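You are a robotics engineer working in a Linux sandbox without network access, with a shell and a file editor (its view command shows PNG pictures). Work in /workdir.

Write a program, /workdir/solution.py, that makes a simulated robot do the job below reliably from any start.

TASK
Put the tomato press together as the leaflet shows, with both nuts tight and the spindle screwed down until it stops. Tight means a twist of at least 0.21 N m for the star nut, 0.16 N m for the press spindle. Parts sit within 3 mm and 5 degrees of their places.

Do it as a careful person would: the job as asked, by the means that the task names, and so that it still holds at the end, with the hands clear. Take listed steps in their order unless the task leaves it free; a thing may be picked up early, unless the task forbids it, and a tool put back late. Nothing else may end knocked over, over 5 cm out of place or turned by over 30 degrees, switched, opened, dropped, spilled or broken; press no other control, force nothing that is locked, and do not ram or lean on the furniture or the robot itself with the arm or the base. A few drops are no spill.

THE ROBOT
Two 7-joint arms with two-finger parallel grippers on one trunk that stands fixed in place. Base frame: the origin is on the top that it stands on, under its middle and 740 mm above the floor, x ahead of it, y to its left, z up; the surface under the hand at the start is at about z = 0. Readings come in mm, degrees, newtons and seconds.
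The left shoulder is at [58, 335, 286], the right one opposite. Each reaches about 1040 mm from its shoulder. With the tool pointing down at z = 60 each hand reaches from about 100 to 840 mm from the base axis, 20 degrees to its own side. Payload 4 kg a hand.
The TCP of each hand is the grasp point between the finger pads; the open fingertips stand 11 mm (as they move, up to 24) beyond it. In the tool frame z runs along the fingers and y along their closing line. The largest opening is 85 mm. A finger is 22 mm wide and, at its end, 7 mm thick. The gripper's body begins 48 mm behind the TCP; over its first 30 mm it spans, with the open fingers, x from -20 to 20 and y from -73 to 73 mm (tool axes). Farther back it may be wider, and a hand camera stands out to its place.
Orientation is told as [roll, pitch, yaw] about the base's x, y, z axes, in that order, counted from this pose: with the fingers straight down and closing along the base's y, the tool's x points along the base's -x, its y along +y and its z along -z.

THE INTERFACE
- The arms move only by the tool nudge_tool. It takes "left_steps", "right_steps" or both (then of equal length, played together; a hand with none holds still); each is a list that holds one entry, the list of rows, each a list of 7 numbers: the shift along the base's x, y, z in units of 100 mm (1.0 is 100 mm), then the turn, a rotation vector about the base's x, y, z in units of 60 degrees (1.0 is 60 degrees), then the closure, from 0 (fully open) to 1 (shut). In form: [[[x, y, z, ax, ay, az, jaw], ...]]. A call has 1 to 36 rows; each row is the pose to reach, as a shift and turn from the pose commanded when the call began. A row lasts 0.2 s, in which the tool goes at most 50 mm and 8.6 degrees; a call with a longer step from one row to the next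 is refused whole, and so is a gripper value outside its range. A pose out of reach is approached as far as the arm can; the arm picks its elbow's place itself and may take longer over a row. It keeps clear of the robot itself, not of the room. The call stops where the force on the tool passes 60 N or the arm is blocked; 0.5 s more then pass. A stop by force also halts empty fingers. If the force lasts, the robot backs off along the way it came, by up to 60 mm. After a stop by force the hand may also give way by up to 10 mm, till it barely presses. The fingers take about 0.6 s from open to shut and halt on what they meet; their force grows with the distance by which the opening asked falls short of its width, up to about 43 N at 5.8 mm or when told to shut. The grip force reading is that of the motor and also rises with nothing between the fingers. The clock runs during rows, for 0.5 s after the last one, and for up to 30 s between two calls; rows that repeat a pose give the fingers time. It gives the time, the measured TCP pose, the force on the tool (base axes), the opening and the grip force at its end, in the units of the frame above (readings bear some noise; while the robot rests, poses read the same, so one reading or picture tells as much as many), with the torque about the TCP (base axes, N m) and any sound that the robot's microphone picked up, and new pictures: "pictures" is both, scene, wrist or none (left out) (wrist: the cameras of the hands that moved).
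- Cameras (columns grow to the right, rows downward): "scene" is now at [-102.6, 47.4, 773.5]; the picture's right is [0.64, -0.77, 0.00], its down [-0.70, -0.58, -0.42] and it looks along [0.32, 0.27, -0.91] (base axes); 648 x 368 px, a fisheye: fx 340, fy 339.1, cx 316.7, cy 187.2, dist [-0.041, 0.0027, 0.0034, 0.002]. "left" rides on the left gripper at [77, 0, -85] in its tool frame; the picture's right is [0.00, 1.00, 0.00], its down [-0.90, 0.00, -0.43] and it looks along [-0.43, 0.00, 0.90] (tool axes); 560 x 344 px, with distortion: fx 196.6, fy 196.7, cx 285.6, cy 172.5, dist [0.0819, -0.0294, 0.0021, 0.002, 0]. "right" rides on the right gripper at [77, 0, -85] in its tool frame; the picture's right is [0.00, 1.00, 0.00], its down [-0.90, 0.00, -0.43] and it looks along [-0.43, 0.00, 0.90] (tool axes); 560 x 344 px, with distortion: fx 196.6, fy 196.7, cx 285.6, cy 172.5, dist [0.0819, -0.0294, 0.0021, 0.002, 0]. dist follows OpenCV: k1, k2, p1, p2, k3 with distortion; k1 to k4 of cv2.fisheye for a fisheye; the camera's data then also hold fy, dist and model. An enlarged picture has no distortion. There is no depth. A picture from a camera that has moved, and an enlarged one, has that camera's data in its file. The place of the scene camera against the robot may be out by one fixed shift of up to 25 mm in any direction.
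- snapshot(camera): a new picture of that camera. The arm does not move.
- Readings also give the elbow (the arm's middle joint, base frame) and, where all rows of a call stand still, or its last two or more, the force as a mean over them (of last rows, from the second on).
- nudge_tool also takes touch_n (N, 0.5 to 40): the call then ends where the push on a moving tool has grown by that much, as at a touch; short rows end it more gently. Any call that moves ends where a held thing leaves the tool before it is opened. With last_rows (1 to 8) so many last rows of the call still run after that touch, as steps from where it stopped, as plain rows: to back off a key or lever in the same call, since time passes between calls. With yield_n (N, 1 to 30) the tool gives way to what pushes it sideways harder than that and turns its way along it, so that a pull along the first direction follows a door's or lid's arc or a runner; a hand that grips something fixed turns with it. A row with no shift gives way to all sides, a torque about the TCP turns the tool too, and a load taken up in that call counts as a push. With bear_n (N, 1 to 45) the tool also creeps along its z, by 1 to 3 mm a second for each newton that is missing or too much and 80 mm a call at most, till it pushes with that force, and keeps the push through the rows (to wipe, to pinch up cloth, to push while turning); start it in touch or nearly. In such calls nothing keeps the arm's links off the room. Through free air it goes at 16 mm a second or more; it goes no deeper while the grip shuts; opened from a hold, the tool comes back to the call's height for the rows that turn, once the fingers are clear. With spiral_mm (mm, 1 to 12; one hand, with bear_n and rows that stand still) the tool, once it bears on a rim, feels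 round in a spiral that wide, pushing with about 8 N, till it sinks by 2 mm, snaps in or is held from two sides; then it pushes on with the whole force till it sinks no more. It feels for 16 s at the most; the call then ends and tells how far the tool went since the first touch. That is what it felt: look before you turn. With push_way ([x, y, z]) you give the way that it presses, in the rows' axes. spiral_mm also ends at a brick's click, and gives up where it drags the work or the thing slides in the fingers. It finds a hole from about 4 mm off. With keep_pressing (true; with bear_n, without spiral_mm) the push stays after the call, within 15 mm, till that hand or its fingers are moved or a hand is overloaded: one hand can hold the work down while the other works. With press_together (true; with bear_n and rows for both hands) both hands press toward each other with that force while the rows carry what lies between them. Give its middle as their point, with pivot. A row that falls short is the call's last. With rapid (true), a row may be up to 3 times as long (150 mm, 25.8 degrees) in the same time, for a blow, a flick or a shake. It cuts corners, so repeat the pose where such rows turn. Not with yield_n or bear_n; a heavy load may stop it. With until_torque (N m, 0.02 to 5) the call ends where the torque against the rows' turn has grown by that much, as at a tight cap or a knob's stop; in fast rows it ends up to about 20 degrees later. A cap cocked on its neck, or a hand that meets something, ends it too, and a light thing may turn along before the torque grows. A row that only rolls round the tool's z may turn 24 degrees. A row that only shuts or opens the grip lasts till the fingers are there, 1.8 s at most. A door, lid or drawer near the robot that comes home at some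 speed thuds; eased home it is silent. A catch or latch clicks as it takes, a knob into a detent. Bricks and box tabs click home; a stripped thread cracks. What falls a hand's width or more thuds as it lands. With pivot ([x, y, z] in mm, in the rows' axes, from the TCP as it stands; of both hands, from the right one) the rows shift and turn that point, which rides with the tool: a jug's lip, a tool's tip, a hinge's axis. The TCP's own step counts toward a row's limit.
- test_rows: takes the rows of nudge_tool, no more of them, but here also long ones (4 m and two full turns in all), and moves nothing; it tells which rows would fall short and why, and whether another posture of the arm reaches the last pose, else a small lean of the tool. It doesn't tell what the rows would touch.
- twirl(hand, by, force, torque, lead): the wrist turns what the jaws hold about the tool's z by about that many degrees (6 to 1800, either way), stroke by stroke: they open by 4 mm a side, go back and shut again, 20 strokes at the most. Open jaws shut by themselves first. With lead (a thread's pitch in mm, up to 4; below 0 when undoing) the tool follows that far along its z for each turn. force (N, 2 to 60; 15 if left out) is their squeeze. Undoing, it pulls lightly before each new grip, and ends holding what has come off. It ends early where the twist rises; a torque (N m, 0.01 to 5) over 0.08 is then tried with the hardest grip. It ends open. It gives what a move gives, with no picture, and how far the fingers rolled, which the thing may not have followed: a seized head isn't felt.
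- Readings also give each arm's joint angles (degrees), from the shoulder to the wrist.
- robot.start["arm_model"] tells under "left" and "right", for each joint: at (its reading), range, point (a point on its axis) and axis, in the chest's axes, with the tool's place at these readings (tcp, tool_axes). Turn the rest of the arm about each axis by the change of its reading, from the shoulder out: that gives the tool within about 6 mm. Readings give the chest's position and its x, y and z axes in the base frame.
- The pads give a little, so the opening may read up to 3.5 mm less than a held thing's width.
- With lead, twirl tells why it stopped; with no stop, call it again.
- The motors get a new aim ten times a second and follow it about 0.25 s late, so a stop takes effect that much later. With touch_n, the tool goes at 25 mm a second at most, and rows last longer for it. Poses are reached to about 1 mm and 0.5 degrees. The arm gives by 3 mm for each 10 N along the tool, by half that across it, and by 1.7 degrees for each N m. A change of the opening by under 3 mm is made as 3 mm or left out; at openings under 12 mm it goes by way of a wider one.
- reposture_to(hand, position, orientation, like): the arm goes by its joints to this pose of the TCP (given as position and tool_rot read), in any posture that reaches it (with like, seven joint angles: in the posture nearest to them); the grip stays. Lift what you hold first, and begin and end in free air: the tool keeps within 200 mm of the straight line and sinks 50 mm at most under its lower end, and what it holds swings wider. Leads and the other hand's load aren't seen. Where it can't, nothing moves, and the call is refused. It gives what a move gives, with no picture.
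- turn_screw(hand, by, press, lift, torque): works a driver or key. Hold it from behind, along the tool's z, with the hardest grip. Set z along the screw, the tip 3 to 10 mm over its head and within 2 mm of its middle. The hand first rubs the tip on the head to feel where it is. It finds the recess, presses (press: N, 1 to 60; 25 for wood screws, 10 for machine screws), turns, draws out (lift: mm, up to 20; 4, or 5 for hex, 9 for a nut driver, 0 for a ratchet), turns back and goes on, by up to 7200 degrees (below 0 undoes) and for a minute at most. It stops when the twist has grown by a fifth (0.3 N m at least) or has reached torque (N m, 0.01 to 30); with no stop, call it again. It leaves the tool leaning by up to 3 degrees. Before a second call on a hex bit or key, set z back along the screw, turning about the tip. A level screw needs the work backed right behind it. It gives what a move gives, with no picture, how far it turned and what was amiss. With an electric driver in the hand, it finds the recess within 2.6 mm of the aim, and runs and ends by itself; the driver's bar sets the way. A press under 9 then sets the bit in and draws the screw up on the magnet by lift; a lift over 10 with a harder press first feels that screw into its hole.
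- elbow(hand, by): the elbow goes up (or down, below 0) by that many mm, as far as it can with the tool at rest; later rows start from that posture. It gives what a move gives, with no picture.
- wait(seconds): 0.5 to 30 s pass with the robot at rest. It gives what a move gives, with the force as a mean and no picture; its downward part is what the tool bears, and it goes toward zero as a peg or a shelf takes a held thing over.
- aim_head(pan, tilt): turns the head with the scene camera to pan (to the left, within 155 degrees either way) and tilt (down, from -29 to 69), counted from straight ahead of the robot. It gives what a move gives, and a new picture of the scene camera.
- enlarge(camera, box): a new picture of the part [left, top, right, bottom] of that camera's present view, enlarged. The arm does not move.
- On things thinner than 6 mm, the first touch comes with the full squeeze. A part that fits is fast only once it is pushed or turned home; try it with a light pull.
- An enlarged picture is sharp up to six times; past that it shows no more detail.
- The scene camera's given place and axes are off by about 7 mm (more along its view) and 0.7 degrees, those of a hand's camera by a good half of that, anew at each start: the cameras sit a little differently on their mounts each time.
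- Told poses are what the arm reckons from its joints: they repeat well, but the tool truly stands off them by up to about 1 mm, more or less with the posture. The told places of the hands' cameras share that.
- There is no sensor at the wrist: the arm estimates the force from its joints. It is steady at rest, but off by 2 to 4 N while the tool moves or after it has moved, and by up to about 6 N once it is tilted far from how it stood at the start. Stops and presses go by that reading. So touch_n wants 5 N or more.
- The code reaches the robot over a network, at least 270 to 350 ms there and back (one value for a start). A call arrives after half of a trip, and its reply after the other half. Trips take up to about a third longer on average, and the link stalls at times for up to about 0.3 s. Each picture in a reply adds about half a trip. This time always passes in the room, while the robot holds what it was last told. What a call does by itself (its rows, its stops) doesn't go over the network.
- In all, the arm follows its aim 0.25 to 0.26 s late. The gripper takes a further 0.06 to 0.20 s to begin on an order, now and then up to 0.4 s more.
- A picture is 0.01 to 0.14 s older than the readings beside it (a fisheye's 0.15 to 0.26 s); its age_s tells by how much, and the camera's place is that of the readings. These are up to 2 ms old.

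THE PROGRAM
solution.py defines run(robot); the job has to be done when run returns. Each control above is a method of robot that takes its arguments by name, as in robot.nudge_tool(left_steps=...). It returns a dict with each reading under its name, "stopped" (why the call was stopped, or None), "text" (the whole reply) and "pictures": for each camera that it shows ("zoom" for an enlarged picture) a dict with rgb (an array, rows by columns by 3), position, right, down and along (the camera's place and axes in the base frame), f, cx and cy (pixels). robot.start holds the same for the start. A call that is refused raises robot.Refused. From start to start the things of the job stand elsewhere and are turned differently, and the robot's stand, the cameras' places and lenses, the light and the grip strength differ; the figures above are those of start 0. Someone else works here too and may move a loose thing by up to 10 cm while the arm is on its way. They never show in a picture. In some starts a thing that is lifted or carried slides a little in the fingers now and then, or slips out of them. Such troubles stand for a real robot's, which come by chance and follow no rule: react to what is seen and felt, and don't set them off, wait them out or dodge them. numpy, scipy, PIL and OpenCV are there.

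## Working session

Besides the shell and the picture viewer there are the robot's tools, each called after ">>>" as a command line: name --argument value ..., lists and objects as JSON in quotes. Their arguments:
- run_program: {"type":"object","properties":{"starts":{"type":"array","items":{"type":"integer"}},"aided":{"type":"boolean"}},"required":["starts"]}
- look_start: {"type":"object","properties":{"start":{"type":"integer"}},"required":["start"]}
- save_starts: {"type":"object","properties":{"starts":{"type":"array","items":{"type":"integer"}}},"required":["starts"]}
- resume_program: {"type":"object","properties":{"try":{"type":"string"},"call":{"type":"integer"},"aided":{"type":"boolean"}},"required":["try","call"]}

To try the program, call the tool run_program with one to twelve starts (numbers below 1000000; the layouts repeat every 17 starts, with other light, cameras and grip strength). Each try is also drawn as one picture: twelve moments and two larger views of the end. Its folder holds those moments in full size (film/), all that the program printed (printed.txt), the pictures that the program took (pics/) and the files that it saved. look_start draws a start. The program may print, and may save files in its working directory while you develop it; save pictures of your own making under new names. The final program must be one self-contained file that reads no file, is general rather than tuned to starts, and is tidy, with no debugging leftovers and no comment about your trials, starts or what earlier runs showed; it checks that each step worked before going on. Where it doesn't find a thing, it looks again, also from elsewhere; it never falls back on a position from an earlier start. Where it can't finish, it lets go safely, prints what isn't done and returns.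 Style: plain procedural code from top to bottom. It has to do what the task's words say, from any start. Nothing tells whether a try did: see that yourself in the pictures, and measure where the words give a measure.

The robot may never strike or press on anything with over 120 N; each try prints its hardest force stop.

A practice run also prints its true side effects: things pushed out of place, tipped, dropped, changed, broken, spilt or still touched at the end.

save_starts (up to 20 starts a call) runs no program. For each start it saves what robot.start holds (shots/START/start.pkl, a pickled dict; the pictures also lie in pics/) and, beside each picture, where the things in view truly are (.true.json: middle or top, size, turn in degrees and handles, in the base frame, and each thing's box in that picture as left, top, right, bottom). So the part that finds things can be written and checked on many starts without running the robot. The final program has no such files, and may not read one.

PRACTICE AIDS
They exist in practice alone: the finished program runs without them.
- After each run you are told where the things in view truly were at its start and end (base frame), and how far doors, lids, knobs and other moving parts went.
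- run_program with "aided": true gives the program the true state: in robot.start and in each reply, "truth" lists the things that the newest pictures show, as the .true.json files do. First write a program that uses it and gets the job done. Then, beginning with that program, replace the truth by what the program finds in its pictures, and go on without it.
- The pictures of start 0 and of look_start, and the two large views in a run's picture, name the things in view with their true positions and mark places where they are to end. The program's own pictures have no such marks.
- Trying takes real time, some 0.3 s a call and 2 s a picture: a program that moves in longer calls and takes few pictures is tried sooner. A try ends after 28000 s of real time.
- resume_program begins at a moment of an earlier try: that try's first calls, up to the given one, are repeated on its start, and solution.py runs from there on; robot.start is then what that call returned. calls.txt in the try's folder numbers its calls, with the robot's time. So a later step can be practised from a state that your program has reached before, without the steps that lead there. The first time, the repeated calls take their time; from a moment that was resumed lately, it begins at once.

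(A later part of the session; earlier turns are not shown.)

```bash
cd /workdir; cat src/h_find.py
```

```text
# ---------------------------------------------------------------- finding things

def things(*kinds):
    return [thing for thing in S['things'] if thing['kind'] in kinds]


def lacking(kind):
    """Whether a thing of this kind is still to be found. One for which no plan could be made may be a mistake."""
    return sum(not thing.get('doubted') for thing in things(kind)) < COUNTS[kind]


def press_pose():
    return things('base')[0]['pose']


def middle_of(thing):
    return apply(thing['pose'], SHAPES[thing['kind']]['middle'][None])[0]


def blocks_of(some):
    return [(SHAPES[thing['kind']]['solids'], thing['pose']) for thing in some]


def on_table(points, margin=0.0):
    """Which points lie over the press's stretch of the table."""
    x, y, _ = np.moveaxis(apply(inv(things('room')[0]['pose']), points), -1, 0)
    return (x > margin) & (x < TABLE_DEPTH - margin) & (y < -margin) & (y > margin - STRETCH)


def from_edges(points):
    """How far points are from the table's long edges, over which a thing could fall."""
    return TABLE_DEPTH / 2 - np.abs(apply(inv(things('room')[0]['pose']), points)[..., 0] - TABLE_DEPTH / 2)


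def learn_table_tone(views):
    """The table's tone in each hand's camera, from the patch in front of the trunk."""
    patch = grid(span(80, 300, 10), span(-200, 450, 10), [0])
    for hand in {view['hand'] for view in views}:
        seen = [lookup(view['tone'], project(view, patch[in_sight(view, patch)])[0]) for view in views if view['hand'] == hand]
        S['table'][hand] = np.median(np.vstack(seen), 0)


def sort_colours(view):
    """Give each pixel a colour by how its tone differs from the table's."""
    tone = cv2.GaussianBlur(view['tone'], (0, 0), 0.7) - S['table'][view['hand']].astype(np.float32)
    for reach in (0.05, 0.03):
        plain = (np.abs(tone[::3, ::3, 1:]).max(2) < reach) & (np.abs(tone[::3, ::3, 0]) < 0.7) & (view['open'][::3, ::3] > 0)
        if plain.mean() > 0.06:
            tone -= np.median(tone[::3, ::3][plain], 0)
    bright, red, yellow = np.moveaxis(tone, 2, 0)
    grey = np.abs(red) + np.abs(yellow) < 0.085
    weight = (grey & (view['open'] > 0) & (np.abs(bright) < 0.5))[::4, ::4].astype(np.float32)
    around = cv2.GaussianBlur(weight * bright[::4, ::4], (0, 0), 12) / (cv2.GaussianBlur(weight, (0, 0), 12) + 0.05)
    dim = (bright < cv2.resize(np.minimum(around, 0), bright.shape[::-1]) - 0.3) & (red + yellow < 0.03)
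    blue = red + yellow < -0.085
    wood = (yellow + 0.25 * bright > 0.185) & (bright > -0.55) & (red > 0.06)
    view['colour'] = np.select([(red > 0.3) & (yellow < 0.5 * red - 0.08), wood, (yellow > 0.055) & (red > 0.06),
                                (blue & (bright < -0.05)) | dim, blue | (bright > 0.3), grey],
                               [RED, WOOD, BROWN, DARK, PALE, TABLE], OTHER).astype(np.uint8)


def match(kind, pose, shifts, views, step):
    """How well edges and colours bear out a thing at the pose, moved by each of the shifts, to within a step."""
    shape, total, weight = SHAPES[kind], 0.0, 0.0
    for view in views:
        edges, shown = edge_scores(shape, pose, shifts, view, step / max(grain(view, apply(pose, shape['middle'][None])[0]), 0.1))
        total, weight = total + edges * colour_scores(shape, pose, shifts, view) * shown, weight + shown
    return total / (weight + 0.25)


def close_in(kind, pose, views, reach):
    """The best pose within reach of this one, moved and turned on the table."""
    middle = apply(pose, SHAPES[kind]['middle'][None])[0]
    shifts = grid(span(-reach, reach, reach / 4), span(-reach, reach, reach / 4), [0])
    turns = np.degrees(reach / SHAPES[kind]['radius']) * np.array([0, -0.3, 0.3, -0.6, 0.6, -1, 1])
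    poses = [shift(*middle) @ turn(Z, a) @ shift(*-middle) @ pose for a in turns[:1 if looks_round(kind, pose) else 7]]
    scores = np.array([match(kind, turned, shifts, views, reach / 3) for turned in poses])
    best = np.unravel_index(scores.argmax(), scores.shape)
    return shift(*shifts[best[1]]) @ poses[best[0]], scores.max()


def looks_round(kind, pose):
    return kind in ROUND and lean(pose) < 10


def sweep(kind, rests, places, views, step):
    """For each place on the table, the best of these resting poses and its score."""
    scores = np.zeros((len(rests), len(places)))
    tiles = np.floor(places[:, :2] / max(0.45 * views[0]['eye'][2], 2 * SHAPES[kind]['radius'])) @ [1, 1000]
    for part in (tiles == key for key in np.unique(tiles)):
        middle = places[part].mean(0)
        facing = [view for view in views if in_sight(view, places[part] + 10 * Z).any() or kind == 'leaflet']
        for n, rest in enumerate(rests if facing else []):
            scores[n, part] = match(kind, shift(*middle) @ rest, places[part] - middle, facing, step)
    poses = np.array(rests)[scores.argmax(0)]
    poses[:, :3, 3] += places
    return poses, scores.max(0)


def find_room(views):
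    """The table with the wall at its end and the railing along its front, from where its colour shows."""
    seen = np.zeros(len(CELLS), np.uint8)
    for view in views:
        seen |= at_cells(view, (view['colour'] == TABLE) & view['open'])
    cells = CELLS[cv2.morphologyEx(seen.reshape(MAP_SIZE, -1), cv2.MORPH_OPEN, np.ones((9, 9), np.uint8)).ravel() > 0]
    rears, best = np.arange(-400, 1, 3), (0, 0, 0)
    for yaw in span(-90, 45, 0.5):
        across = np.sort(cells @ turn(Z, yaw)[:3, 0])
        counts = np.searchsorted(across, rears + TABLE_DEPTH - 10) - np.searchsorted(across, rears + 10)
        best = max(best, (counts.max(), yaw, rears[counts.argmax()]))
    pose = turn(Z, best[1]) @ shift(best[2])
    local = apply(inv(pose), cells)
    pose = pose @ shift(0, np.percentile(local[(local[:, 0] > 100) & (local[:, 0] < 500), 1], 99.7) + 5)
    return dict(kind='room', pose=fit(SHAPES['room'], pose, views, [10, 10, 0, 0, 0, 1], reaches=(14, 8, 5, 3))[0])


def at_cells(view, mask):
    """Which cells of the table's map show within this mask."""
    pixels, depth = project(view, CELLS)
    return (lookup(255 * mask.astype(np.uint8), pixels) == 255) & (depth > 50) & (depth < 1000)


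def find_leaflets(views):
    room = things('room')[0]['pose']
    places = apply(room, grid(span(400, 700, 20), span(-2000, -200, 20), [0]))
    poses, scores = sweep('leaflet', [turn(Z, heading(room[:, 0]) + a) for a in span(-15, 15, 5)], places, views, 18)
    found = []
    for _ in range(2):
        pose, score = close_in('leaflet', close_in('leaflet', poses[scores.argmax()], views, 24)[0], views, 8)
        scores[distance(poses, pose) < 420] = 0
        log('leaflet', round(score, 2), pose[:2, 3], heading(pose[:, 0]))  #dev
        if score > 0.22:
            found.append(dict(kind='leaflet', pose=fit(SHAPES['leaflet'], pose, views, [4, 4, 0, 0, 0, 1], reaches=(6, 4, 3))[0]))
    return found


def neighbours(thing):
    """The things that may hide a part of this one."""
    return [other for other in S['things'] if other is not thing and other['kind'] != 'room'
            and np.linalg.norm(middle_of(other) - middle_of(thing)) < SHAPES[other['kind']]['radius'] + SHAPES[thing['kind']]['radius'] + 130]


def shown_spots(thing, view):
    """The thing's spots that face the camera, their colours, and which of them nothing hides."""
    points, colours = facing_spots(SHAPES[thing['kind']], thing['pose'], view)
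    shown = in_sight(view, points)
    for solids, pose in blocks_of(neighbours(thing) + [thing]) if shown.any() else []:
        shown[shown] = ~hidden(solids, pose, view['eye'], points[shown] + 1.5 * unit(view['eye'] - points[shown]))
    return points, colours, shown


def colours_seen(thing, view):
    """How much of a thing is in sight, and which shares of that have its own colour and the table's."""
    points, colours, shown = shown_spots(thing, view)
    if not shown.any():
        return 0.0, 0.0, 0.0
    columns, rows = np.round(project(view, points[shown])[0]).astype(int).T
    found = view['colour'][rows, columns]
    return shown.mean(), np.mean(found & colours[shown] > 0), np.mean(found == TABLE)


def levelled(thing, view):
    """The nearest pose in which a part rests on the bare table, with its middle at the same place in the view."""
    kind, pose = thing['kind'], thing['pose']
    spins = np.arange(0, 360, dict(stave=90, yoke=180).get(kind, 5))
    ups = np.array([(pose @ turn(Z, spin) @ turn(X, -tilt))[:3, 2] for spin, tilt in grid(spins, TOPPLED[kind])])
    up = ups[ups[:, 2].argmax()]
    rest = resting(kind, turn(unit(np.cross(up, Z)), np.degrees(np.arccos(min(up[2], 1)))) @ pose)
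    place = ground(view, project(view, middle_of(thing)[None])[0], middle_of(dict(thing, pose=rest))[2])[0]
    return shift(*place[:2]) @ rest


def best_view(thing, views):
    """The view that shows a thing in most detail, and its blur there: a pixel's size, counted larger if a part is hidden."""
    blurs = [max(grain(view, middle_of(thing)), 0.2) / max(np.r_[shown_spots(thing, view)[2], 0].mean(), 1e-3) ** 2 for view in views]
    return views[np.argmin(blurs)], min(blurs)


def spout_first(pose, views):
    """This pose of the base or its opposite: the one with the spout where red has shown, till staves are in the press."""
    body = [solid for n, solid in enumerate(SHAPES['base']['solids']) if n != 2]
    for view in views if len(S['seated']) < 3 else []:
        for side in (1, -1):
            spots = apply(pose, side * grid([-5, 0, 5], [-100, -104, -108], [0]) + 27 * Z)
            pixels = project(view, spots)[0]
            shown = in_sight(view, spots) & ~hidden(body, pose, view['eye'], ground(view, pixels))
            red, bare = (lookup(np.uint8(view['colour'] == colour), pixels)[shown].sum() for colour in (RED, TABLE))
            S['spout'] = S['spout'] - side * pose[:3, 1] * (float(red) - bare) / max(grain(view, spots[0]), 1)
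    return pose @ turn(Z, 180 * (S['spout'] @ pose[:3, 1] > 0))


def fit_part(kind, pose, view, slack, frame, options):
    """Fit a kind's shape. The spindle is then tried with the lobes of its knob, turned this way and that."""
    fits = [fit(SHAPES[kind], pose, [view], slack, frame=frame, **options)]
    for spin in range(0, 60, 10) if kind == 'spindle' and fits[0][1] > 0.3 else []:
        pose, support = fit(LOBED[kind], fits[0][0] @ turn(Z, spin), [view], slack, frame=turn(Z, -spin) @ frame, **options)
        fits.append((pose @ turn(Z, -spin), support))
    return max(fits, key=lambda each: each[1])


def settle(thing, views, reach):
    """Fit a thing to the best of the views. Returns whether edges and colours there bear it out."""
    kind, shape = thing['kind'], SHAPES[thing['kind']]
    view, thing['blur'] = best_view(thing, views)
    fine = max(0.8, 0.6 * grain(view, middle_of(thing)))
    options = dict(others=blocks_of(neighbours(thing)), reaches=np.geomspace(max(reach, 2 * fine), fine, 5))
    may_lean = kind == 'stave' or thing.get('fallen')
    pose = levelled(thing, view) if may_lean else thing['pose']
    pose, support = fit_part(kind, pose, view, [5, 5, 0, 0, 0, 0 if looks_round(kind, pose) else 5],
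                             inv(pose) @ shift(*middle_of(dict(thing, pose=pose))), options)
    if may_lean:
        free, free_support = fit_part(kind, thing['pose'], view, [6, 6, 6, 8, 8, 8], shift(*shape['middle']), options)
        sunk = room_at(apply(pose, thing_points(kind)), [thing]).min() < -3.5
        raised = apply(free - pose, shape['middle'][None])[0, 2] > (2 + 2 * fine) * min(1, 55 / shape['radius'])
        if free_support > support + (-0.05 if sunk else 0.08) and raised:
            pose, support = free, free_support
    thing['pose'] = spout_first(pose, views) if kind == 'base' and support > 0.35 else pose
    shown, own, bare = colours_seen(thing, view)
    thing.update(support=support, likeness=support * own)
    log('   fit', kind, middle_of(thing), 'tilt %.1f blur %.2f support %.2f shown %.2f own %.2f bare %.2f' % (tilt_of(pose), thing['blur'], support, shown, own, bare))  #dev
    return support > 0.35 and support * own > 0.33 and own > 0.65 and shown > 0.2


def explain(view, some):
    """Close the pixels that these things account for."""
    for thing in some:
        own = np.bitwise_or.reduce(SHAPES[thing['kind']]['spot_colours']) if thing['kind'] in COUNTS else 255
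        size = 1 + int(np.clip(1.5 / grain(view, middle_of(thing)), 1, 6)) + 4 * (thing['kind'] not in COUNTS)
        view['open'] = view['open'] & ~(covered(view, blocks_of([thing]), size) & ((view['colour'] != WOOD) | (own & WOOD > 0)))


def blobs(view, colour):
    """The open pixels of a colour, without those in thin streaks."""
    size = 3 + 2 * int(1.2 * view['f'] / view['eye'][2])
    return np.argwhere(cv2.erode((view['colour'] & colour > 0) * view['open'], np.ones((size, size), np.uint8)))[:, ::-1]


def search_step(kind):
    return np.clip(SHAPES[kind]['radius'] / 10, 3.5, 9)


def guesses(kind, rests, propped, rest_of):
    """Poses that a thing may have where its colour shows, with their scores; it has a propped pose only next to another thing."""
    colour, anchor, period = SIGNS[kind]
    radius, step = SHAPES[kind]['radius'], search_step(kind)
    poses, scores = [np.zeros((0, 4, 4))], [np.zeros(0)]
    signs = [blobs(view, colour) for view in rest_of]
    for n, rest in enumerate(rests + propped):
        x, y, z = apply(rest, np.array([anchor], float))[0]
        places = np.vstack([ground(view, pixels, z) for view, pixels in zip(rest_of, signs)])
        places = np.unique(np.round(places[on_table(places, 5)] / step) @ [1, 1j, 0]) * step
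        places = np.c_[places.real, places.imag, 0 * places.real]
        if n >= len(rests) and len(places):
            places = places[room_at(places + z * Z, most=radius + 20) < radius + 10]
        if len(places) > 3:
            yaws = [0] if looks_round(kind, rest) else span(0, 360 if propped else period, np.degrees(1.6 * step / radius))[1:]
            found = sweep(kind, [turn(Z, a) @ shift(-x, -y) @ rest for a in yaws], places, rest_of, step)
            poses, scores = poses + [found[0]], scores + [found[1]]
    return np.vstack(poses), np.concatenate(scores)


def discover(kind, views, rest_of):
    """Search what is left of the views for more things of a kind."""
    anchor, step = np.array([SIGNS[kind][1]], float), search_step(kind)
    poses, scores = guesses(kind, [resting(kind, turn(X, tilt), support) for tilt, support in RESTS.get(kind, [(0, 0)])], [], rest_of)
    for _ in range(3 * COUNTS[kind] + 1):
        if not len(scores) or scores.max() < 0.1 or not lacking(kind):
            break
        guess = poses[scores.argmax()]
        scores[(distance(poses, guess) < 3 * step) & (angle(poses, guess) < 25)] = 0
        pose, score = close_in(kind, guess, rest_of, step)
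        thing = dict(kind=kind, pose=pose)
        if score > 0.15 and settle(thing, views, step):
            log('   new', kind, 'score %.2f' % score)  #dev
            S['things'].append(thing)
            points = apply(poses, anchor)[:, 0]
            before = np.sum([in_sight(view, points) for view in rest_of], 0)
            for view in rest_of:
                explain(view, [thing])
            scores *= np.sum([in_sight(view, points) for view in rest_of], 0) > 0.5 * before


def unexplained_on_press(view):
    """Like unexplained, but the press stays open, and only those of its edges count that its parts don't account for."""
    press = things('base') + S['seated']
    rest = {key: value for key, value in view.items() if isinstance(key, str)}
    rest['open'] = unexplained(view)['open'] | view['open'] & covered(view, blocks_of(press), 6)
    rest['fresh'] = np.ones(view['open'].shape, np.uint8)
    for thing in press:
        shape, width = SHAPES[thing['kind']], 2 + int(2 / grain(view, middle_of(thing)))
        index = shown_edges(shape, thing['pose'], view, blocks_of(neighbours(thing)), 2000)
        ends = [project(view, apply(thing['pose'], shape['points'][index] + mm * shape['along'][index]))[0] for mm in (-2, 2)]
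        cv2.polylines(rest['fresh'], np.round(np.stack(ends, 1)).astype(np.int32), False, 0, width)
    explain(rest, loose('stave', 'plate', 'block'))
    return rest


def discover_fallen(kind, views):
    """Search the views for parts of a kind that may lie in any way, on the table or on other things."""
    step, rest_of = search_step(kind), [unexplained_on_press(view) for view in views]
    rests = [turn(X, tilt) for tilt in TOPPLED[kind]] + [turn(Y, 90)] * (kind == 'stave')
    if kind == 'yoke':
        propped = [turn(Y, pitch) @ turn(X, roll) for pitch, roll in grid(span(0, 24, 6), span(-90, 90, 30))]
    elif kind == 'stave':
        propped = [turn(X, tilt) @ turn(Z, spin) for tilt, spin in grid(span(6, 90, 12), span(0, 150, 30))]
    else:
        propped = [turn(X, tilt) for tilt in span(0, 180, 15)]
    poses, scores = guesses(kind, [resting(kind, rest) for rest in rests],
                            [resting(kind, rest, support) for rest in propped for support in (0, 28, 70, 115)], rest_of)
    best = np.argsort(-scores)[:3000]
    poses, scores = poses[best], scores[best]
    if len(best):
        scores *= np.percentile(room_at(apply(poses, thing_points(kind)[::3])), 15, axis=1) > -4
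    found = []
    while len(scores) and scores.max() > 0.1 and len(found) < 30:
        thing = dict(kind=kind, pose=close_in(kind, poses[scores.argmax()], rest_of, step)[0], fallen=True)
        scores[(distance(poses, poses[scores.argmax()]) < 3 * step) & (angle(poses, poses[scores.argmax()]) < 20)] = 0
        likely = settle(thing, views, step) and settle(thing, views, step / 2) and thing['support'] > 0.58
        found.append((likely * thing['likeness'] * match(kind, thing['pose'], np.zeros((1, 3)), rest_of, 1.5)[0], thing))
        log('      cand', found[-1][0] * 100)  #dev
    for score, thing in sorted(found, key=lambda each: -each[0]):
        points = apply(thing['pose'], thing_points(kind))
        if (score > 0.14 and lacking(kind) and np.percentile(room_at(points), 5) > -3
                and max(in_sight(view, points).mean() for view in rest_of) > 0.6):
            log('   fallen', kind, middle_of(thing), tilt_of(thing['pose']), '%.2f %.2f' % (thing['support'], score), check(thing))  #dev
            S['things'].append(dict(thing, seen_from=best_view(thing, views)[0]['eye']))
            for view in rest_of:
                explain(view, [thing])


def try_propped(thing, view):
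    """Replace a part that fits badly by one that is propped up near by, if that fits much better."""
    before = list(S['things'])
    forget(thing)
    discover_fallen(thing['kind'], [view])
    if not any(new['support'] > thing['support'] + 0.15 and np.linalg.norm(middle_of(new) - middle_of(thing)) < 60
               for new in S['things'][len(before) - 1:]):
        S['things'] = before


def unexplained(view):
    """A copy of the view in which only the table, and what is on it but not yet known, is open."""
    rest = dict(view, open=view['open'] & covered(view, [([cuboid(4, TABLE_DEPTH - 4, -1900, -2, 0, 1)], things('room')[0]['pose'])]))
    explain(rest, [thing for thing in S['things'] if thing['kind'] != 'room'])
    return rest


def forget(thing):
    S['things'] = [other for other in S['things'] if other is not thing]


def known(thing):
    return any(other is thing for other in S['things'])


def loose(*kinds):
    """The things of these kinds that are neither in a hand nor in the press."""
    return [thing for thing in things(*kinds) if not thing.get('hand') and 'seat' not in thing]


def follow_base():
    """What sits in the press goes where its base is."""
    S['things'] = [thing for thing in S['things'] if 'seat' not in thing]
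    for base in things('base'):
        for thing in S['seated']:
            thing['pose'] = base['pose'] @ thing['seat']
        S['things'] += S['seated']


def move_press(pose):
    things('base')[0]['pose'] = pose
    follow_base()


def recheck(views, wanted):
    """Fit the loose things anew where the views cast doubt on them or show them better, and forget those that they don't bear out.

    Returns the forgotten things that may be there all the same.
    """
    unsure = []
    for thing in sorted(loose(*COUNTS), key=lambda thing: -middle_of(thing)[2]):
        view, blur = best_view(thing, views)
        shown, own, bare = colours_seen(thing, view)
        before = dict(thing)
        doubt = (blur < 0.8 * thing['blur'] or bare > 0.15 or own < 0.6) and not (thing['kind'] == 'base' and S['seated'])
        if shown < 0.25 or not (thing is wanted or doubt):
            continue
        borne_out = bare < 0.6 and (settle(thing, [view], np.clip(3 * thing['blur'], 3, 9)) or thing['support'] > 0.7 + bare / 3)
        if not borne_out or thing is wanted and thing.get('fallen') and thing['support'] < 0.55:
            thing.update(before)
            if blur < 2.5 or bare > 0.6:
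                log('   gone', thing['kind'], middle_of(thing), 'shown %.2f own %.2f bare %.2f' % (shown, own, bare))  #dev
                forget(thing)
                unsure += [thing] * int(bare < 0.45 and thing is not wanted)
    return unsure


def notice(views, wanted=None, fallen=None):
    """Bring the things up to date with these views; the wanted one is fitted anew in any case, and one kind may have fallen."""
    for view in views:
        sort_colours(view)
    unsure = recheck(views, wanted)
    kept = list(S['things'])
    follow_base()
    if not things('base'):
        discover('base', views, [unexplained(view) for view in views])
        follow_base()
    if fallen and lacking(fallen):
        discover_fallen(fallen, views)
    missing = [kind for kind in COUNTS if lacking(kind) and kind != 'base' and (things('base') or not S['seated'])]
    rest_of = [unexplained(view) for view in views] if missing else []
    for kind in missing:
        discover(kind, views, rest_of)
    for thing in unsure:
        new = [other for other in things(thing['kind']) if all(other is not old for old in kept)]
        if lacking(thing['kind']) and all(np.linalg.norm(middle_of(other) - middle_of(thing)) > 45 for other in new):
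            S['things'].append(thing)
            kept.append(thing)
    S['things'] = [thing for thing in S['things'] if not thing.get('doubted') or lacking(thing['kind'])]
    follow_base()


def map_clutter(views):
    """How far each cell of the table's map is from what else lies about."""
    strange, bare = np.zeros((2, len(CELLS)), bool)
    for view in views:
        rest = unexplained(view)
        strange |= at_cells(rest, (rest['colour'] & (PALE | BROWN | OTHER) > 0) & rest['open'])
        bare |= at_cells(view, (view['colour'] == TABLE) & view['open'])
    clutter = cv2.morphologyEx((strange & ~bare).reshape(MAP_SIZE, -1).astype(np.uint8), cv2.MORPH_OPEN, np.ones((3, 3), np.uint8))
    S['clutter'] = 5 * cv2.distanceTransform(1 - clutter, cv2.DIST_L2, 3) - 12
```

```bash
cd /workdir; cat src/j_handle.py
```

```text
# ---------------------------------------------------------------- taking and setting down

def box_round(thing, margin):
    low, high, _ = bounds(thing)
    return grid(*zip(low - margin * (X + Y), high + margin * (X + Y)))


def examine(hand, thing, margin):
    """Look at a thing and at what is around it. Returns whether it is still there."""
    view = look(hand, box_round(thing, margin))
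    notice([view], thing, thing['kind'] if thing.get('fallen') else None)
    if known(thing) and thing['kind'] == 'stave' and thing['support'] < 0.7:
        try_propped(thing, view)
    return known(thing)


def feel(hand, goal, newtons=8, via=None):
    """Go slowly to the goal, or till the hand meets something. Returns how far short it ended."""
    start = tool_pose(hand)
    play(hand, line(start, goal, 5) if via is None else line(start, via, 5, 3) + line(via, goal, 5), touch_n=newtons)
    log('  feel', (S['read']['stopped'] or '')[:17], (tool_pose(hand) - goal)[:3, 3], force(hand))  #dev
    return distance(tool_pose(hand), goal)


def draw_back(hand, length=APPROACH):
    play(hand, line(tool_pose(hand), tool_pose(hand) @ shift(0, 0, -length), 20))


def approach(plan):
    """Look at a thing from above and from near by, and end with the hand before it. Returns the plan as it is then, or None."""
    hand, thing = plan['hand'], plan['thing']
    for height, margin in ((SAFE_HEIGHT, 110), (0, 20), (0, None)):
        tool = thing['pose'] @ plan['grip']['pose']
        near = tool @ shift(0, 0, -APPROACH)
        aim_jaws(hand, plan['grip']['opening'])
        if (distance(tool_pose(hand), near) > 6 or angle(tool_pose(hand), near) > 6) and not go_over(hand, tool, height, APPROACH):
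            S['shunned'].append(tool)
            return None
        if margin:
            if not examine(hand, thing, margin):
                return None
            plan = plan_move(hand, thing, plan['task']) or plan['aim'] == DRAGGING and plan_drag(hand, thing, plan['task'])
            if not plan:
                return None
    return plan


def drag(plan):
    """Press the fingertips on a thing and draw it over the table."""
    hand, thing = plan['hand'], plan['thing']
    tool = thing['pose'] @ plan['grip']['pose']
    log(' drag', middle_of(thing), plan['slide'], 'lean', lean(tool), 'open', plan['grip']['opening'], check(thing))  #dev
    if feel(hand, shift(0, 0, -1) @ tool, via=tool @ shift(0, 0, 6 - APPROACH)) < 4:
        start = tool_pose(hand)
        play(hand, [start] * 4 + line(start, shift(*plan['slide']) @ start, 6), bear_n=9, push_way=[0, 0, -1])
        log('  dragged', (tool_pose(hand) - start)[:3, 3], force(hand), S['read']['stopped'])  #dev
        thing.update(pose=shift(*(tool_pose(hand) - start)[:2, 3]) @ thing['pose'], blur=3.0)
    S['shunned'].append(tool)
    draw_back(hand)
    examine(hand, thing, 80)


def pick(plan):
    """Grip a thing and lift it. Returns whether the hand holds it."""
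    hand, thing, grip = plan['hand'], plan['thing'], plan['grip']
    tool, shifts = thing['pose'] @ grip['pose'], way_out(hand, thing, grip)
    log(' pick', thing['kind'], hand, middle_of(thing), 'aim', plan['aim'], 'lean', lean(tool), 'open', grip['opening'], check(thing))  #dev
    if feel(hand, tool, via=tool @ shift(0, 0, 6 - APPROACH)) < 3:
        set_jaws(hand, 0)
        log('  gap', gap(hand), force(hand), (tool_pose(hand) - tool)[:3, 3])  #dev
        if -5 < gap(hand) - grip['width'] < 3:
            thing.update(hand=hand, grip=inv(grip['hold']), width=gap(hand), origin=thing['pose'], fallen=False, doubted=False)
            S['held'][hand] = thing
            corners = [tool_pose(hand)] + [shift(*step) @ tool for step in shifts]
            play(hand, [pose for a, b in zip(corners[:-1], corners[1:]) for pose in line(a, b, 14)])
            log('  lifted', gap(hand), force(hand), S['read']['left_wrist_torque'])  #dev
            return still_held(hand)
        if gap(hand) < 2.5:
            lose(hand, thing)
        set_jaws(hand, max(grip['opening'], gap(hand) + 6))
    S['shunned'].append(tool)
    draw_back(hand)
    return False


def lose(hand, thing):
    """Note that a part has fallen near the hand and has to be found anew."""
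    log('  lost', thing['kind'], gap(hand))  #dev
    forget(thing)
    S['fallen'].add(thing['kind'])
    S['dropped'].append((hand, thing['kind'], tool_pose(hand)[:3, 3]))


def still_held(hand):
    """Whether the load is still between the fingers."""
    if S['held'][hand] and gap(hand) < 2.5:
        lose(hand, S['held'][hand])
        S['held'][hand] = None
    return S['held'][hand] is not None


def fit_load(thing, view):
    """The pose of a thing that may have slid or turned between the pads, and how well the view bears it out."""
    kind, tool = thing['kind'], view['tool']
    shape, slides = LOBED.get(kind, SHAPES[kind]), grid(span(-12, 12, 1), [0], span(-8, 17, 1))
    pitches = dict(nut=[0], spindle=span(-18, 18, 3)).get(kind, span(-20, 20, 1 if shape['radius'] > 60 else 2))
    spins = dict(nut=span(-21, 21, 3), spindle=span(-28, 28, 7)).get(kind, span(-21, 21, 7) if kind == 'stave' and thing['width'] > 20 else [0])
    turns = grid(pitches, span(-6, 6, 3) if kind == 'spindle' else [0], spins)
    turned = [tool @ turn(Y, pitch) @ turn(X, roll) @ thing['grip'] @ turn(Z, spin) for pitch, roll, spin in turns]
    scores = np.array([edge_scores(shape, pose, slides @ tool[:3, :3].T, view, 1 / grain(view, tool[:3, 3]), 200)[0] for pose in turned])
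    scores -= 0.004 * (np.linalg.norm(slides, axis=1) + np.linalg.norm(turns * [1, 1, kind not in LOBED], axis=1)[:, None])
    best = {len(turned) // 2, *np.argsort(-scores.max(1))[:5 + len(turned) // 50]}
    guesses = [tool @ thing['grip']] + [shift(*tool[:3, :3] @ slides[scores[n].argmax()]) @ turned[n] for n in best]
    slack = [1, 0.4, 1] + [0 if kind == 'nut' else 1] * 3  # a nut is too short to show how it leans
    fits = [fit(shape, guess, [view], slack, reaches=(2, 1.4, 1.0, 0.6, 0.4), frame=inv(guess) @ tool) for guess in guesses]
    if kind in LOBED:
        fits = [(pose @ turn(Z, -heading((inv(guesses[0]) @ pose)[:, 0])), support) for pose, support in fits]
    return max(fits, key=lambda each: each[1] - 0.008 * (angle(each[0], guesses[0]) + distance(each[0], guesses[0])))


def check_load(hand):
    """See how the load sits between the fingers. Returns whether it is there."""
    if not still_held(hand):
        return False
    thing = S['held'][hand]
    corners = apply(thing['grip'], SHAPES[thing['kind']]['corners'])
    view = look(hand, apply(tool_pose(hand), np.vstack([corners + [x, 0, z] for x, z in grid([-13, 13], [-10, 18])])))
    pose, support = fit_load(thing, view)
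    change = inv(view['tool']) @ pose @ inv(thing['grip'])  #dev
    log('  load', thing['kind'], change[:3, 3], rotvec(np.eye(4), change), 'support', '%.2f' % support, check(dict(thing, pose=pose)))  #dev
    if support > 0.4:
        thing['grip'] = inv(view['tool']) @ pose
    return True


def let_go(hand, spare):
    """Open the fingers by this much and draw them off the load."""
    thing = S['held'][hand]
    thing.update(pose=tool_pose(hand) @ thing['grip'], hand=None, blur=1.0)
    S['held'][hand] = None
    set_jaws(hand, max(thing['width'] + spare, gap(hand)))
    draw_back(hand)


def carry_over(hand, pose, height):
    """Carry the load to above this pose of it and see how it sits in the hand. Returns whether it got there."""
    tool = pose @ inv(S['held'][hand]['grip'])
    if go_over(hand, tool, height):
        return check_load(hand)
    if still_held(hand):
        S['shunned'].append(tool)
    return False


def lower(hand, pose):
    """Set the load down at this pose, if the way there is clear and the place is still free."""
    thing = S['held'][hand]
    if not carry_over(hand, pose, SAFE_HEIGHT):
        return
    notice([look(hand)])
    if (pose is thing['origin'] or load_room(hand, thing, pose[None])[0] > 5) and carry_over(hand, pose, 18):
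        tool = pose @ inv(thing['grip'])
        play(hand, line(tool_pose(hand), shift(0, 0, 8) @ tool, 10), touch_n=12)
        feel(hand, shift(0, 0, -1.5) @ tool, 6)
        if still_held(hand):
            let_go(hand, 12)
            thing.update(pose=pose, placed=pose is not thing['origin'], fallen=not right_way_up(dict(thing, pose=pose)) and thing['kind'] != 'stave')


def set_down(plan):
    """Put the load on a free place from which it can be taken better; or else back where it was, or else straight down."""
    hand, thing = plan['hand'], plan['thing']
    for attempt in range(6):
        if still_held(hand):
            grip = dict(plan['grip'], hold=inv(thing['grip']))
            task = plan['task'] if plan['aim'] and attempt < 3 else dict(plan['task'], costs=None)
            pose = best_spot(hand, thing, grip, tool_pose(hand), plan['aim'] or FINAL, task)[0] if things('base') else None
            lower(hand, thing['origin'] if pose is None or attempt == 5 else pose)
    if thing['pose'] is thing['origin']:
        S['shunned'] += [thing['origin'] @ plan['grip']['pose']] * 2
    if still_held(hand):
        feel(hand, shift(0, 0, -lowest(hand, tool_pose(hand))) @ tool_pose(hand))
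        let_go(hand, 12)
        lose(hand, thing)


# ---------------------------------------------------------------- mounting

def press_top():
    return max(bounds(thing)[1][2] for thing in things('base') + S['seated'])


def fit_base(pose, view):
    move_press(pose)
    return fit(SHAPES['base'], pose, [view], [3, 3, 1, 0, 0, 2], blocks_of(neighbours(things('base')[0])), (5, 3, 2, 1.2, 0.8, 0.6))


def locate_press(hand, seat):
    """Fit the base closely to a new picture that shows this seat, too. Returns whether it is about where it was thought."""
    base = things('base')[0]
    marks = np.vstack([ring(95, 32, 12), grid([-POST - 12, POST + 12], [0], [14, 112]), seat[:3, 3] + grid(*[[-20, 20]] * 3)])
    view, level = look(hand, apply(base['pose'], marks)), shift(0, 0, -base['pose'][2, 3]) @ base['pose']
    fits = [fit_base(level, view)]
    for yaw, reach in grid(span(-8, 8, 2), [15, 45]) if fits[0][1] < 0.7 else []:
        shifts, turned = grid(span(-reach, reach, 2.5), span(-reach, reach, 2.5), [0]), level @ turn(Z, yaw)
        scores = edge_scores(SHAPES['base'], turned, shifts, view, 2.5 / grain(view, level[:3, 3]), 300)[0]
        fits.append(fit_base(shift(*shifts[scores.argmax()]) @ turned, view))
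    pose, support = max(fits, key=lambda each: each[1])
    log('  base', (pose - level)[:3, 3], rotvec(level, pose), pose[2, 3], 'support', '%.2f' % support, check(dict(base, pose=pose)))  #dev
    if support < 0.55:
        move_press(level)
        notice([look(hand)], base)
        return False
    sort_colours(view)
    base['blur'] = 0.1
    move_press(spout_first(pose, [view]))
    return distance(pose, level) + 2 * angle(pose, level) < 15


def shift_press(plan):
    """Take the press by a post and slide it over the table."""
    hand, grip = plan['hand'], plan['grip']
    aim_jaws(hand, 40)
    for height in (press_top(), 0):
        if not go_over(hand, press_pose() @ grip['pose'], height, APPROACH) or not locate_press(hand, np.eye(4)):
            return
    tool = press_pose() @ grip['pose']
    log(' shift', plan['slide'], hand, lean(tool))  #dev
    if feel(hand, tool, via=tool @ shift(0, 0, 6 - APPROACH)) < 3:
        set_jaws(hand, 0)
        start = tool_pose(hand)
        log('  gap', gap(hand), force(hand))  #dev
        if abs(gap(hand) - grip['width']) < 4:
            play(hand, line(start, shift(*plan['slide']) @ start, 4))
            log('  shifted', (tool_pose(hand) - start)[:3, 3], force(hand))  #dev
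            move_press(shift(*(tool_pose(hand) - start)[:2, 3]) @ press_pose())
        set_jaws(hand, 40)
    draw_back(hand)
    locate_press(hand, np.eye(4))


def off_seat(hand, seat):
    """How far the load is beside its seat, and how far above it."""
    x, y, z = (inv(press_pose()) @ tool_pose(hand) @ S['held'][hand]['grip'])[:3, 3] - seat[:3, 3]
    return np.hypot(x, y), z


def bring_over(hand, seat):
    """Carry the load to just above where it meets the press, by way of a look at both. Returns whether it is there."""
    thing = S['held'][hand]
    for _ in range(3):
        if not things('base') or not carry_over(hand, press_pose() @ seat, press_top() + 14):
            return False
        if locate_press(hand, seat):
            tool = press_pose() @ seat @ inv(thing['grip'])
            play(hand, line(tool_pose(hand), shift(0, 0, tool_pose(hand)[2, 3] - tool[2, 3]) @ tool, 10))
            return feel(hand, shift(0, 0, ENTRY[thing['kind']] + 7) @ tool) < 3
    return False


def push_home(hand, seat):
    """Lower the load onto its seat; if it catches, feel round for it or try a little aside. Returns whether it went in."""
    thing = S['held'][hand]
    kind, entry = thing['kind'], ENTRY[thing['kind']]
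    caught = max(2.5, 0.4 * entry)
    for aside in np.vstack([np.zeros(3), ring(2, 0, 4)[[1, 3, 0, 2]]]):
        if not check_load(hand) or not locate_press(hand, seat):
            return False
        tool = press_pose() @ seat @ shift(*aside) @ inv(thing['grip'])
        play(hand, line(tool_pose(hand), shift(0, 0, entry + 5) @ tool, 10))
        feel(hand, shift(0, 0, -12 if kind in THREADS else -6) @ tool)
        log('  seat height', np.array(off_seat(hand, seat)))  #dev
        # feeling round would swing a stave between the pads
        if still_held(hand) and off_seat(hand, seat)[1] > caught and kind != 'stave':
            play(hand, [tool_pose(hand)] * 3, bear_n=10, spiral_mm=4, push_way=[0, 0, -1])
            log('  spiral', S['read']['stopped'], (inv(press_pose()) @ tool_pose(hand) @ thing['grip'])[:3, 3] - seat[:3, 3])  #dev
        if still_held(hand) and off_seat(hand, seat)[1] > 2.5:
            feel(hand, shift(0, 0, -7 - off_seat(hand, seat)[1]) @ tool_pose(hand), 12)
        if not still_held(hand):
            return False
        beside, above = off_seat(hand, seat)
        if beside < 7 and -8 < above < caught:
            return True
        play(hand, line(tool_pose(hand), shift(0, 0, entry + 7 - above) @ tool_pose(hand), 8))
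    return False


def tighten(hand, thing, seat):
    """Screw down what is between the fingers. Returns whether it stopped, twice running, at the twist that makes it tight."""
    thread, stops = THREADS[thing['kind']], 0
    for _ in range(14):
        stopped = command('twirl', hand=hand, by=400, force=20, torque=thread['torque'], lead=thread['pitch']) or ''
        log('  twirl', S['read']['text'][S['read']['text'].find('fingers rolled'):], (inv(press_pose()) @ tool_pose(hand))[:3, 3] - seat[:3, 3] * [1, 1, 0], joints(hand), check(dict(thing, pose=press_pose() @ seat)))  #dev
        stops = stops + 1 if 'torque asked' in stopped else 0
        if stops == 2 or 'nothing' in stopped:
            break
        # the wrist strays over many strokes, so the open fingers go back to the thread's axis
        aim_jaws(hand, max(thing['width'] + 10, gap(hand)))
        start = wound_back(hand, thing['kind'], (press_pose() @ seat)[:3, 3])
        play(hand, polar_way(hand, to_polar(hand, tool_pose(hand)), to_polar(hand, start)))
    return stops == 2


def inspect(hand, thing):
    """Where a new picture shows a part that should be on its seat, how well it bears that out, and whether that is off the seat."""
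    view = look(hand, box_round(dict(thing, pose=shift(0, 0, 8) @ thing['pose']), 25))
    slack = [0.7, 0.7, 3, 1, 1, 1] if thing['kind'] in THREADS else [3, 3, 3, 2, 2, 2]
    fits = [fit(SHAPES[thing['kind']], shift(0, 0, up) @ thing['pose'], [view], slack, blocks_of(neighbours(thing))) for up in (0, 5, 10, 16, 23)]
    pose, support = max(fits, key=lambda each: each[1] - 0.006 * distance(each[0], thing['pose']))
    off = middle_of(dict(thing, pose=pose)) - middle_of(thing)
    log('  sits', off, lean(pose), 'support', '%.2f' % support, check(thing))  #dev
    return pose, support, support > 0.5 and (np.linalg.norm(off[:2]) > 4 or off[2] > 5.5 or lean(pose) > 5)


def note_seated(thing, seat, slack=False):
    thing.update(seat=seat, slack=slack)
    S['seated'].append(thing)
    follow_base()


def mount(plan):
    """Put the load on its seat in the press. Returns whether it is there."""
    hand, thing = plan['hand'], plan['thing']
    kind, tight = thing['kind'], False
    seat, cost = best_seat(hand, thing, plan['grip'], tool_pose(hand), plan['task']['seats'])
    if cost > 99:
        return False
    if not bring_over(hand, seat) or not push_home(hand, seat):
        if S['held'][hand]:
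            S['dropped'].append((hand, kind, tool_pose(hand)[:3, 3]))  # another part may have fallen in its way
        return False
    if kind in THREADS:
        tight = tighten(hand, thing, seat)
        seat = shift(0, 0, THREADS[kind]['end'] - seat[2, 3]) @ seat
    let_go(hand, 8)
    if kind in THREADS:
        locate_press(hand, seat)
    thing['pose'] = press_pose() @ seat if things('base') else thing['pose']
    pose, support, astray = inspect(hand, thing)
    if tight or support > 0.28 and not astray:
        note_seated(thing, seat, kind in THREADS and (astray or not tight))
    elif astray:
        thing.update(pose=pose, fallen=True)
    else:
        lose(hand, thing)
    return 'seat' in thing
```

```bash
cd /workdir; cat src/k_job.py src/g_look.py; cat t68.py; cat x4.py
```

```text
# ---------------------------------------------------------------- the job

LOOKOUT_HEIGHT = 430.0
# for each hand, the lookouts round its arm's foot: bearing, distance and the fingers' lean
LOOKOUTS = dict(right=[(-5, 380, -20), (35, 380, -10), (72, 380, -5)],
                left=[(88, 430, -25), (70, 260, 0), (48, 430, -25), (8, 380, -15), (-35, 360, -5), (-62, 300, 5)])
PARKED = dict(right=(-30, 270), left=(60, 330))
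JOB = [('plate', 0), ('block', 0)] + [('stave', n) for n in range(10)] + [('hoop', 0), ('yoke', 0), ('nut', 0), ('nut', 1), ('spindle', 0)]


def lookout(hand, bearing, reach, tilt=0):
    return from_polar(hand, [[bearing, reach, LOOKOUT_HEIGHT, 0, tilt, 0]])[0]


def park(hand):
    travel(hand, lookout(hand, *PARKED[hand]))
    note_rest(hand)


def use(hand):
    """Get the other arm out of this one's way."""
    if S['active'] != hand:
        park(S['active'])
        S['active'] = hand


def survey():
    """Views of the whole table from both hands."""
    views = []
    for hand in ('right', 'left'):
        aim_jaws(hand, 0)
        for spot in LOOKOUTS[hand]:
            if travel(hand, lookout(hand, *spot)):
                views.append(look(hand))
        if hand == 'right':
            park(hand)
    return views


def begin(robot):
    """Learn where the cameras sit, raise the hands, and find the room and all that is on the table."""
    S.update(robot=robot, read=robot.start, arm=robot.start['arm_model'], chest=np.array(robot.start['chest position']),
             held=dict(left=None, right=None), jaw=dict(left=0.0, right=0.0), rods=dict(left=[], right=[]), active='left',
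             seated=[], dropped=[], fallen=set(), shunned=[], table={}, spout=np.zeros(3), clutter=np.full((MAP_SIZE, MAP_SIZE), 99, np.float32))
    S['things'] = [dict(kind='trunk', pose=np.eye(4))] + [dict(kind='column', arm=hand, pose=shift(*arm_foot(hand))) for hand in SIDE]
    S['camera'] = {hand: inv(tool_pose(hand)) @ camera_pose(robot.start['pictures'][hand]) for hand in SIDE}
    for hand in SIDE:
        S['camera'][hand] = true_camera(hand, robot.enlarge(camera=hand, box=[135, 150, 435, 334])['pictures']['zoom'])[0]
        aim_jaws(hand, 0)
        polar = to_polar(hand, tool_pose(hand))
        play(hand, line(tool_pose(hand), from_polar(hand, [[polar[0], min(polar[1], 400), LOOKOUT_HEIGHT, *polar[3:]]])[0]))
    views = survey()
    learn_table_tone(views)
    for view in views:
        sort_colours(view)
    S['things'].append(find_room(views))
    S['things'] += find_leaflets(views)
    notice(views)
    map_clutter(views)


def has_new(kind, before):
    return any(all(thing is not old for old in before) for thing in loose(kind))


def go_to_see(hand, place, roll=0, height=230):
    """Take the empty hand to where its camera looks down on this place. Returns whether it got there."""
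    bearing, reach = to_polar(hand, shift(*place) @ DOWN)[:2]
    out = np.clip(reach, 290, 720 - height / 2)
    tool = from_polar(hand, [[bearing, out, height, 0, np.clip((out - reach) / 3, -35, 25), roll]])[0]
    aim_jaws(hand, 0)
    return postures(hand, tool[None])[1][0] < 99 and travel(hand, tool)


def fell_into_place(hand, kind, place, seat):
    """Whether a part that fell at this place has ended on its seat."""
    if kind in THREADS or not things('base') or np.linalg.norm(apply(inv(press_pose() @ seat), place[None])[0, :2]) > 70:
        return False
    if not go_to_see(hand, (press_pose() @ seat)[:3, 3]) or not locate_press(hand, seat):
        return False
    thing = dict(kind=kind, pose=press_pose() @ seat)
    for other in loose(kind):
        if np.linalg.norm(middle_of(other) - middle_of(thing)) < 60:
            forget(other)
    _, support, astray = inspect(hand, thing)
    if support > 0.72 and not astray:
        note_seated(thing, seat)
    return 'seat' in thing


def borne_out_again(hand, thing):
    """Whether a view from another side bears out what seemed to be a fallen part."""
    first, before = unit(thing.pop('seen_from') - middle_of(thing)), dict(thing)
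    for roll in (110, -110, 0):
        if go_to_see(hand, middle_of(thing), roll, middle_of(thing)[2] + 200):
            view = look(hand, box_round(thing, 70))
            sort_colours(view)
            if unit(view['eye'] - middle_of(thing)) @ first < 0.97 and settle(thing, [view], 6) and thing['support'] > 0.52:
                return True
            thing.update(before)
    log('   ghost', thing['kind'], middle_of(thing))  #dev
    return False


def confirm_fallen(hand):
    for thing in loose(*TOPPLED):
        if 'seen_from' in thing and not borne_out_again(hand, thing):
            forget(thing)


def hunt(hand, kind, place):
    """Look for a part that fell near this place, from several sides."""
    before = loose(kind)
    for roll, height, margin in ((0, 230, 130), (110, 230, 130), (-110, 230, 200), (0, 330, 330)):
        if go_to_see(hand, place, roll, height):
            notice([look(hand, place * [1, 1, 0] + grid([-margin, margin], [-margin, margin], [0, 60]))], fallen=kind)
            confirm_fallen(hand)
            if has_new(kind, before) or not lacking(kind):
                return


def search(kind, fallen):
    """Look over the table again, in more detail, till another thing of this kind shows; it may have fallen over."""
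    before = loose(kind)
    for thing in before:
        thing.update(blur=9.0, doubted=True)
    for hand in SIDE:
        for spot in sorted(LOOKOUTS[hand], key=lambda spot: distance(lookout(hand, *spot), tool_pose(hand))):
            use(hand)
            aim_jaws(hand, 0)
            if travel(hand, lookout(hand, *spot)):
                whole = look(hand)
                quarters = [look(hand, ground(whole, corner + grid([0, 230], [0, 135]))) for corner in grid([70, 260], [10, 110])]
                notice([whole] + quarters)
                for view in quarters if fallen and not has_new(kind, before) else []:
                    notice([view], fallen=kind)
                confirm_fallen(hand)
                if has_new(kind, before):
                    return


def better_hand(thing, task):
    """The hand to try first: the right one for what the trunk shields from the left, the mounting one for what is ready for it."""
    x, y, _ = middle_of(thing)
    return 'right' if x < 90 and y < 0 and not thing.get('placed') else task['fitter'] if right_way_up(thing) else 'left'


def choose(kind, task):
    """The plan for the handiest thing of this kind: first one that has fallen, then one that stands, then the nearest."""
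    order = sorted(loose(kind), key=lambda thing: (not thing.get('fallen'), not right_way_up(thing),
                                                   np.linalg.norm(middle_of(thing)[:2] - arm_foot('left')) - 10 * middle_of(thing)[2]))
    choices = [(better_hand(thing, task), thing) for thing in order]
    choices += [(OTHER_HAND[hand], thing) for hand, thing in choices]
    plans = (planner(hand, thing, task) for planner in (plan_move, plan_clearing, plan_drag) for hand, thing in choices)
    return next(filter(None, plans), None)


def carry_out(plan):
    """Make the planned move with a part. Returns whether that has mounted it."""
    use(plan['hand'])
    plan = approach(plan)
    if plan and plan['aim'] == DRAGGING:
        drag(plan)
    elif plan and pick(plan):
        if not plan['aim'] and mount(plan):
            return True
        set_down(plan)
    return False


def bring_within_reach(lengths):
    """Slide the press a little if a post stands where no hand could turn its nut."""
    for _ in range(3):
        S['shunned'] = []
        plan = things('base') and nut_costs().max() > 99 and plan_shift(nut_costs().argmax(), lengths)
        if not plan:
            return
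        use(plan['hand'])
        shift_press(plan)


def do_step(kind, place):
    """Bring a part of this kind to its place in the press. Returns whether it sits there."""
    if kind in ('plate', 'yoke'):
        bring_within_reach([44] if kind == 'plate' else [44, 80, 120])
    seats, setbacks = seats_for(kind, place), 0
    S['shunned'] = []
    for _ in range(30):
        while S['dropped']:
            hand, dropped, where = S['dropped'].pop()
            if dropped == kind and fell_into_place(hand, kind, where, seats[0]):
                return True
            hunt(hand, dropped, where)
        confirm_fallen(S['active'])
        task = make_task(kind, seats) if things('base') else None
        log(' task', task and task['fitter'], task and task['cost'])  #dev
        plan = task and task['cost'] < 99 and choose(kind, task)
        if plan:
            if carry_out(plan):
                return True
            continue
        setbacks += 1
        if setbacks > (4 if loose(kind) else 2):
            break
        S['shunned'] = []
        if not task:
            search('base', False)
        elif task['cost'] < 99:
            search(kind, setbacks > 1 or kind in S['fallen'])
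        else:
            hunt(S['active'], kind, (press_pose() @ seats[0])[:3, 3])
    return False


def run(robot):
    begin(robot)
    for done, (kind, place) in enumerate(JOB):
        log('STEP', kind, place)  #dev
        if not do_step(kind, place):
            print('Not done, so not in the press:', ', '.join(kind for kind, _ in JOB[done:]))
            break
    park(S['active'])
    for thing in S['seated']:
        if thing['slack']:
            print('Not done: the %s is on its thread, but not surely tight.' % thing['kind'])


# ---------------------------------------------------------------- looking

def camera_pose(picture):
    pose = shift(*picture['position'])
    pose[:3, :3] = np.array([picture['right'], picture['down'], picture['along']]).T
    return pose


def make_view(hand, tool, picture, opening):
    """A picture with its camera's place; 'open' marks the pixels that the hand leaves free."""
    camera = tool @ S['camera'][hand]
    view = dict(eye=camera[:3, 3], axes=camera[:3, :3], f=picture['f'], centre=np.array([picture['cx'], picture['cy']]) - 0.5,
                tone=tones(picture['rgb']), tool=tool, hand=hand)
    view['rgb'] = picture['rgb']  #dev
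    view['open'] = np.pad(np.ones(np.array(picture['rgb'].shape[:2]) - 4, np.uint8), 2)
    if opening is not None:
        view['open'] &= ~covered(view, [(hand_solids(opening, 15)[:7] + [cuboid(0, 38, -24, 24, -100, -66)], tool)], 2)
    return view


def look(hand, points=None):
    """A view from the hand's camera, enlarged so far that it still holds these points."""
    lens = S['robot'].start['pictures'][hand]
    size = np.array(lens['rgb'].shape[1::-1])
    low, high = np.zeros(2), size
    if points is not None:
        local = apply(inv(tool_pose(hand) @ S['camera'][hand]), points)
        pixels = (1.03 * lens['f'] * local[:, :2] / np.maximum(local[:, 2:], 1) + [lens['cx'], lens['cy']]).clip(0, size)
        half = size / 2 * np.clip(((np.ptp(pixels, axis=0) + 8) / size).max(), 1 / 6, 1)
        middle = ((pixels.min(0) + pixels.max(0)) / 2).clip(half, size - half)
        low, high = middle - half, middle + half
    reply = S['robot'].enlarge(camera=hand, box=np.round(np.r_[low, high]).astype(int).tolist())
    for thing in filter(None, S['held'].values()):
        thing['pose'] = tool_pose(thing['hand']) @ thing['grip']
    keep(hand, reply)  #dev
    return make_view(hand, tool_pose(hand), reply['pictures']['zoom'], gap(hand))


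def true_camera(hand, picture):
    """Where the camera sits on the tool, from a picture of the open fingers."""
    view, marks = make_view(hand, tool_pose(hand), picture, None), finger_marks()
    shifts = grid(*[span(-14, 14, 0.9)] * 3)
    best = shifts[edge_scores(marks, view['tool'], shifts @ view['tool'][:3, :3].T, view, 3, 200)[0].argmax()]
    seen, support = fit(marks, view['tool'] @ shift(*best), [view], [2, 2, 2, 0.15, 0.15, 0.15], reaches=(1, 0.7, 0.5, 0.4))
    return inv(seen) @ view['tool'] @ S['camera'][hand], support
from t47 import *
import dev
def mlog(*a):
    if 'fallen' in a[0] or 'cand' in a[0] and a[1]>10: print('   ',*[np.round(x,2) if isinstance(x,(float,np.ndarray)) else x for x in a],end='')
dev.log=mlog; dev.check=lambda t:''
ims=[]
for run,t in (('019_start63',1699.9),('019_start63',1708.9),('019_start63',1731.9),('019_start63',1768.9),('017_start34',2215.9),('017_start48',1709.9)):
    p=restore(run,t); v=view_of(p); sort_colours(v)
    for th in loose('spindle'): forget(th)
    t0=time.time(); discover_fallen('spindle',[v]); print('\n',t,p['tag'],'cpu',round(time.time()-t0,1))
    ims.append(overlay(v,[(SHAPES[t['kind']],t['pose']) for t in loose('spindle')+things('column')],1.2))
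sheet(ims,2)
class Late(BaseException): pass
_command=command
def command(name,**k):
    if S['read']['t']>LIMIT: raise Late()
    return _command(name,**k)
LIMIT=2500
def run(robot):
    import traceback
    try:
        begin(robot)
        for kind,place in JOB:
            log('STEP',kind,place,'cpu',round(time.process_time()))
            try: ok=do_step(kind,place)
            except Exception: log(traceback.format_exc()); ok=False
            if not ok:
                print('FAIL',kind,place); log('FAIL',kind,place)
                if S['held']['left'] or S['held']['right'] or kind=='yoke': break
        park(S['active'])
    except Late: print('late')
```

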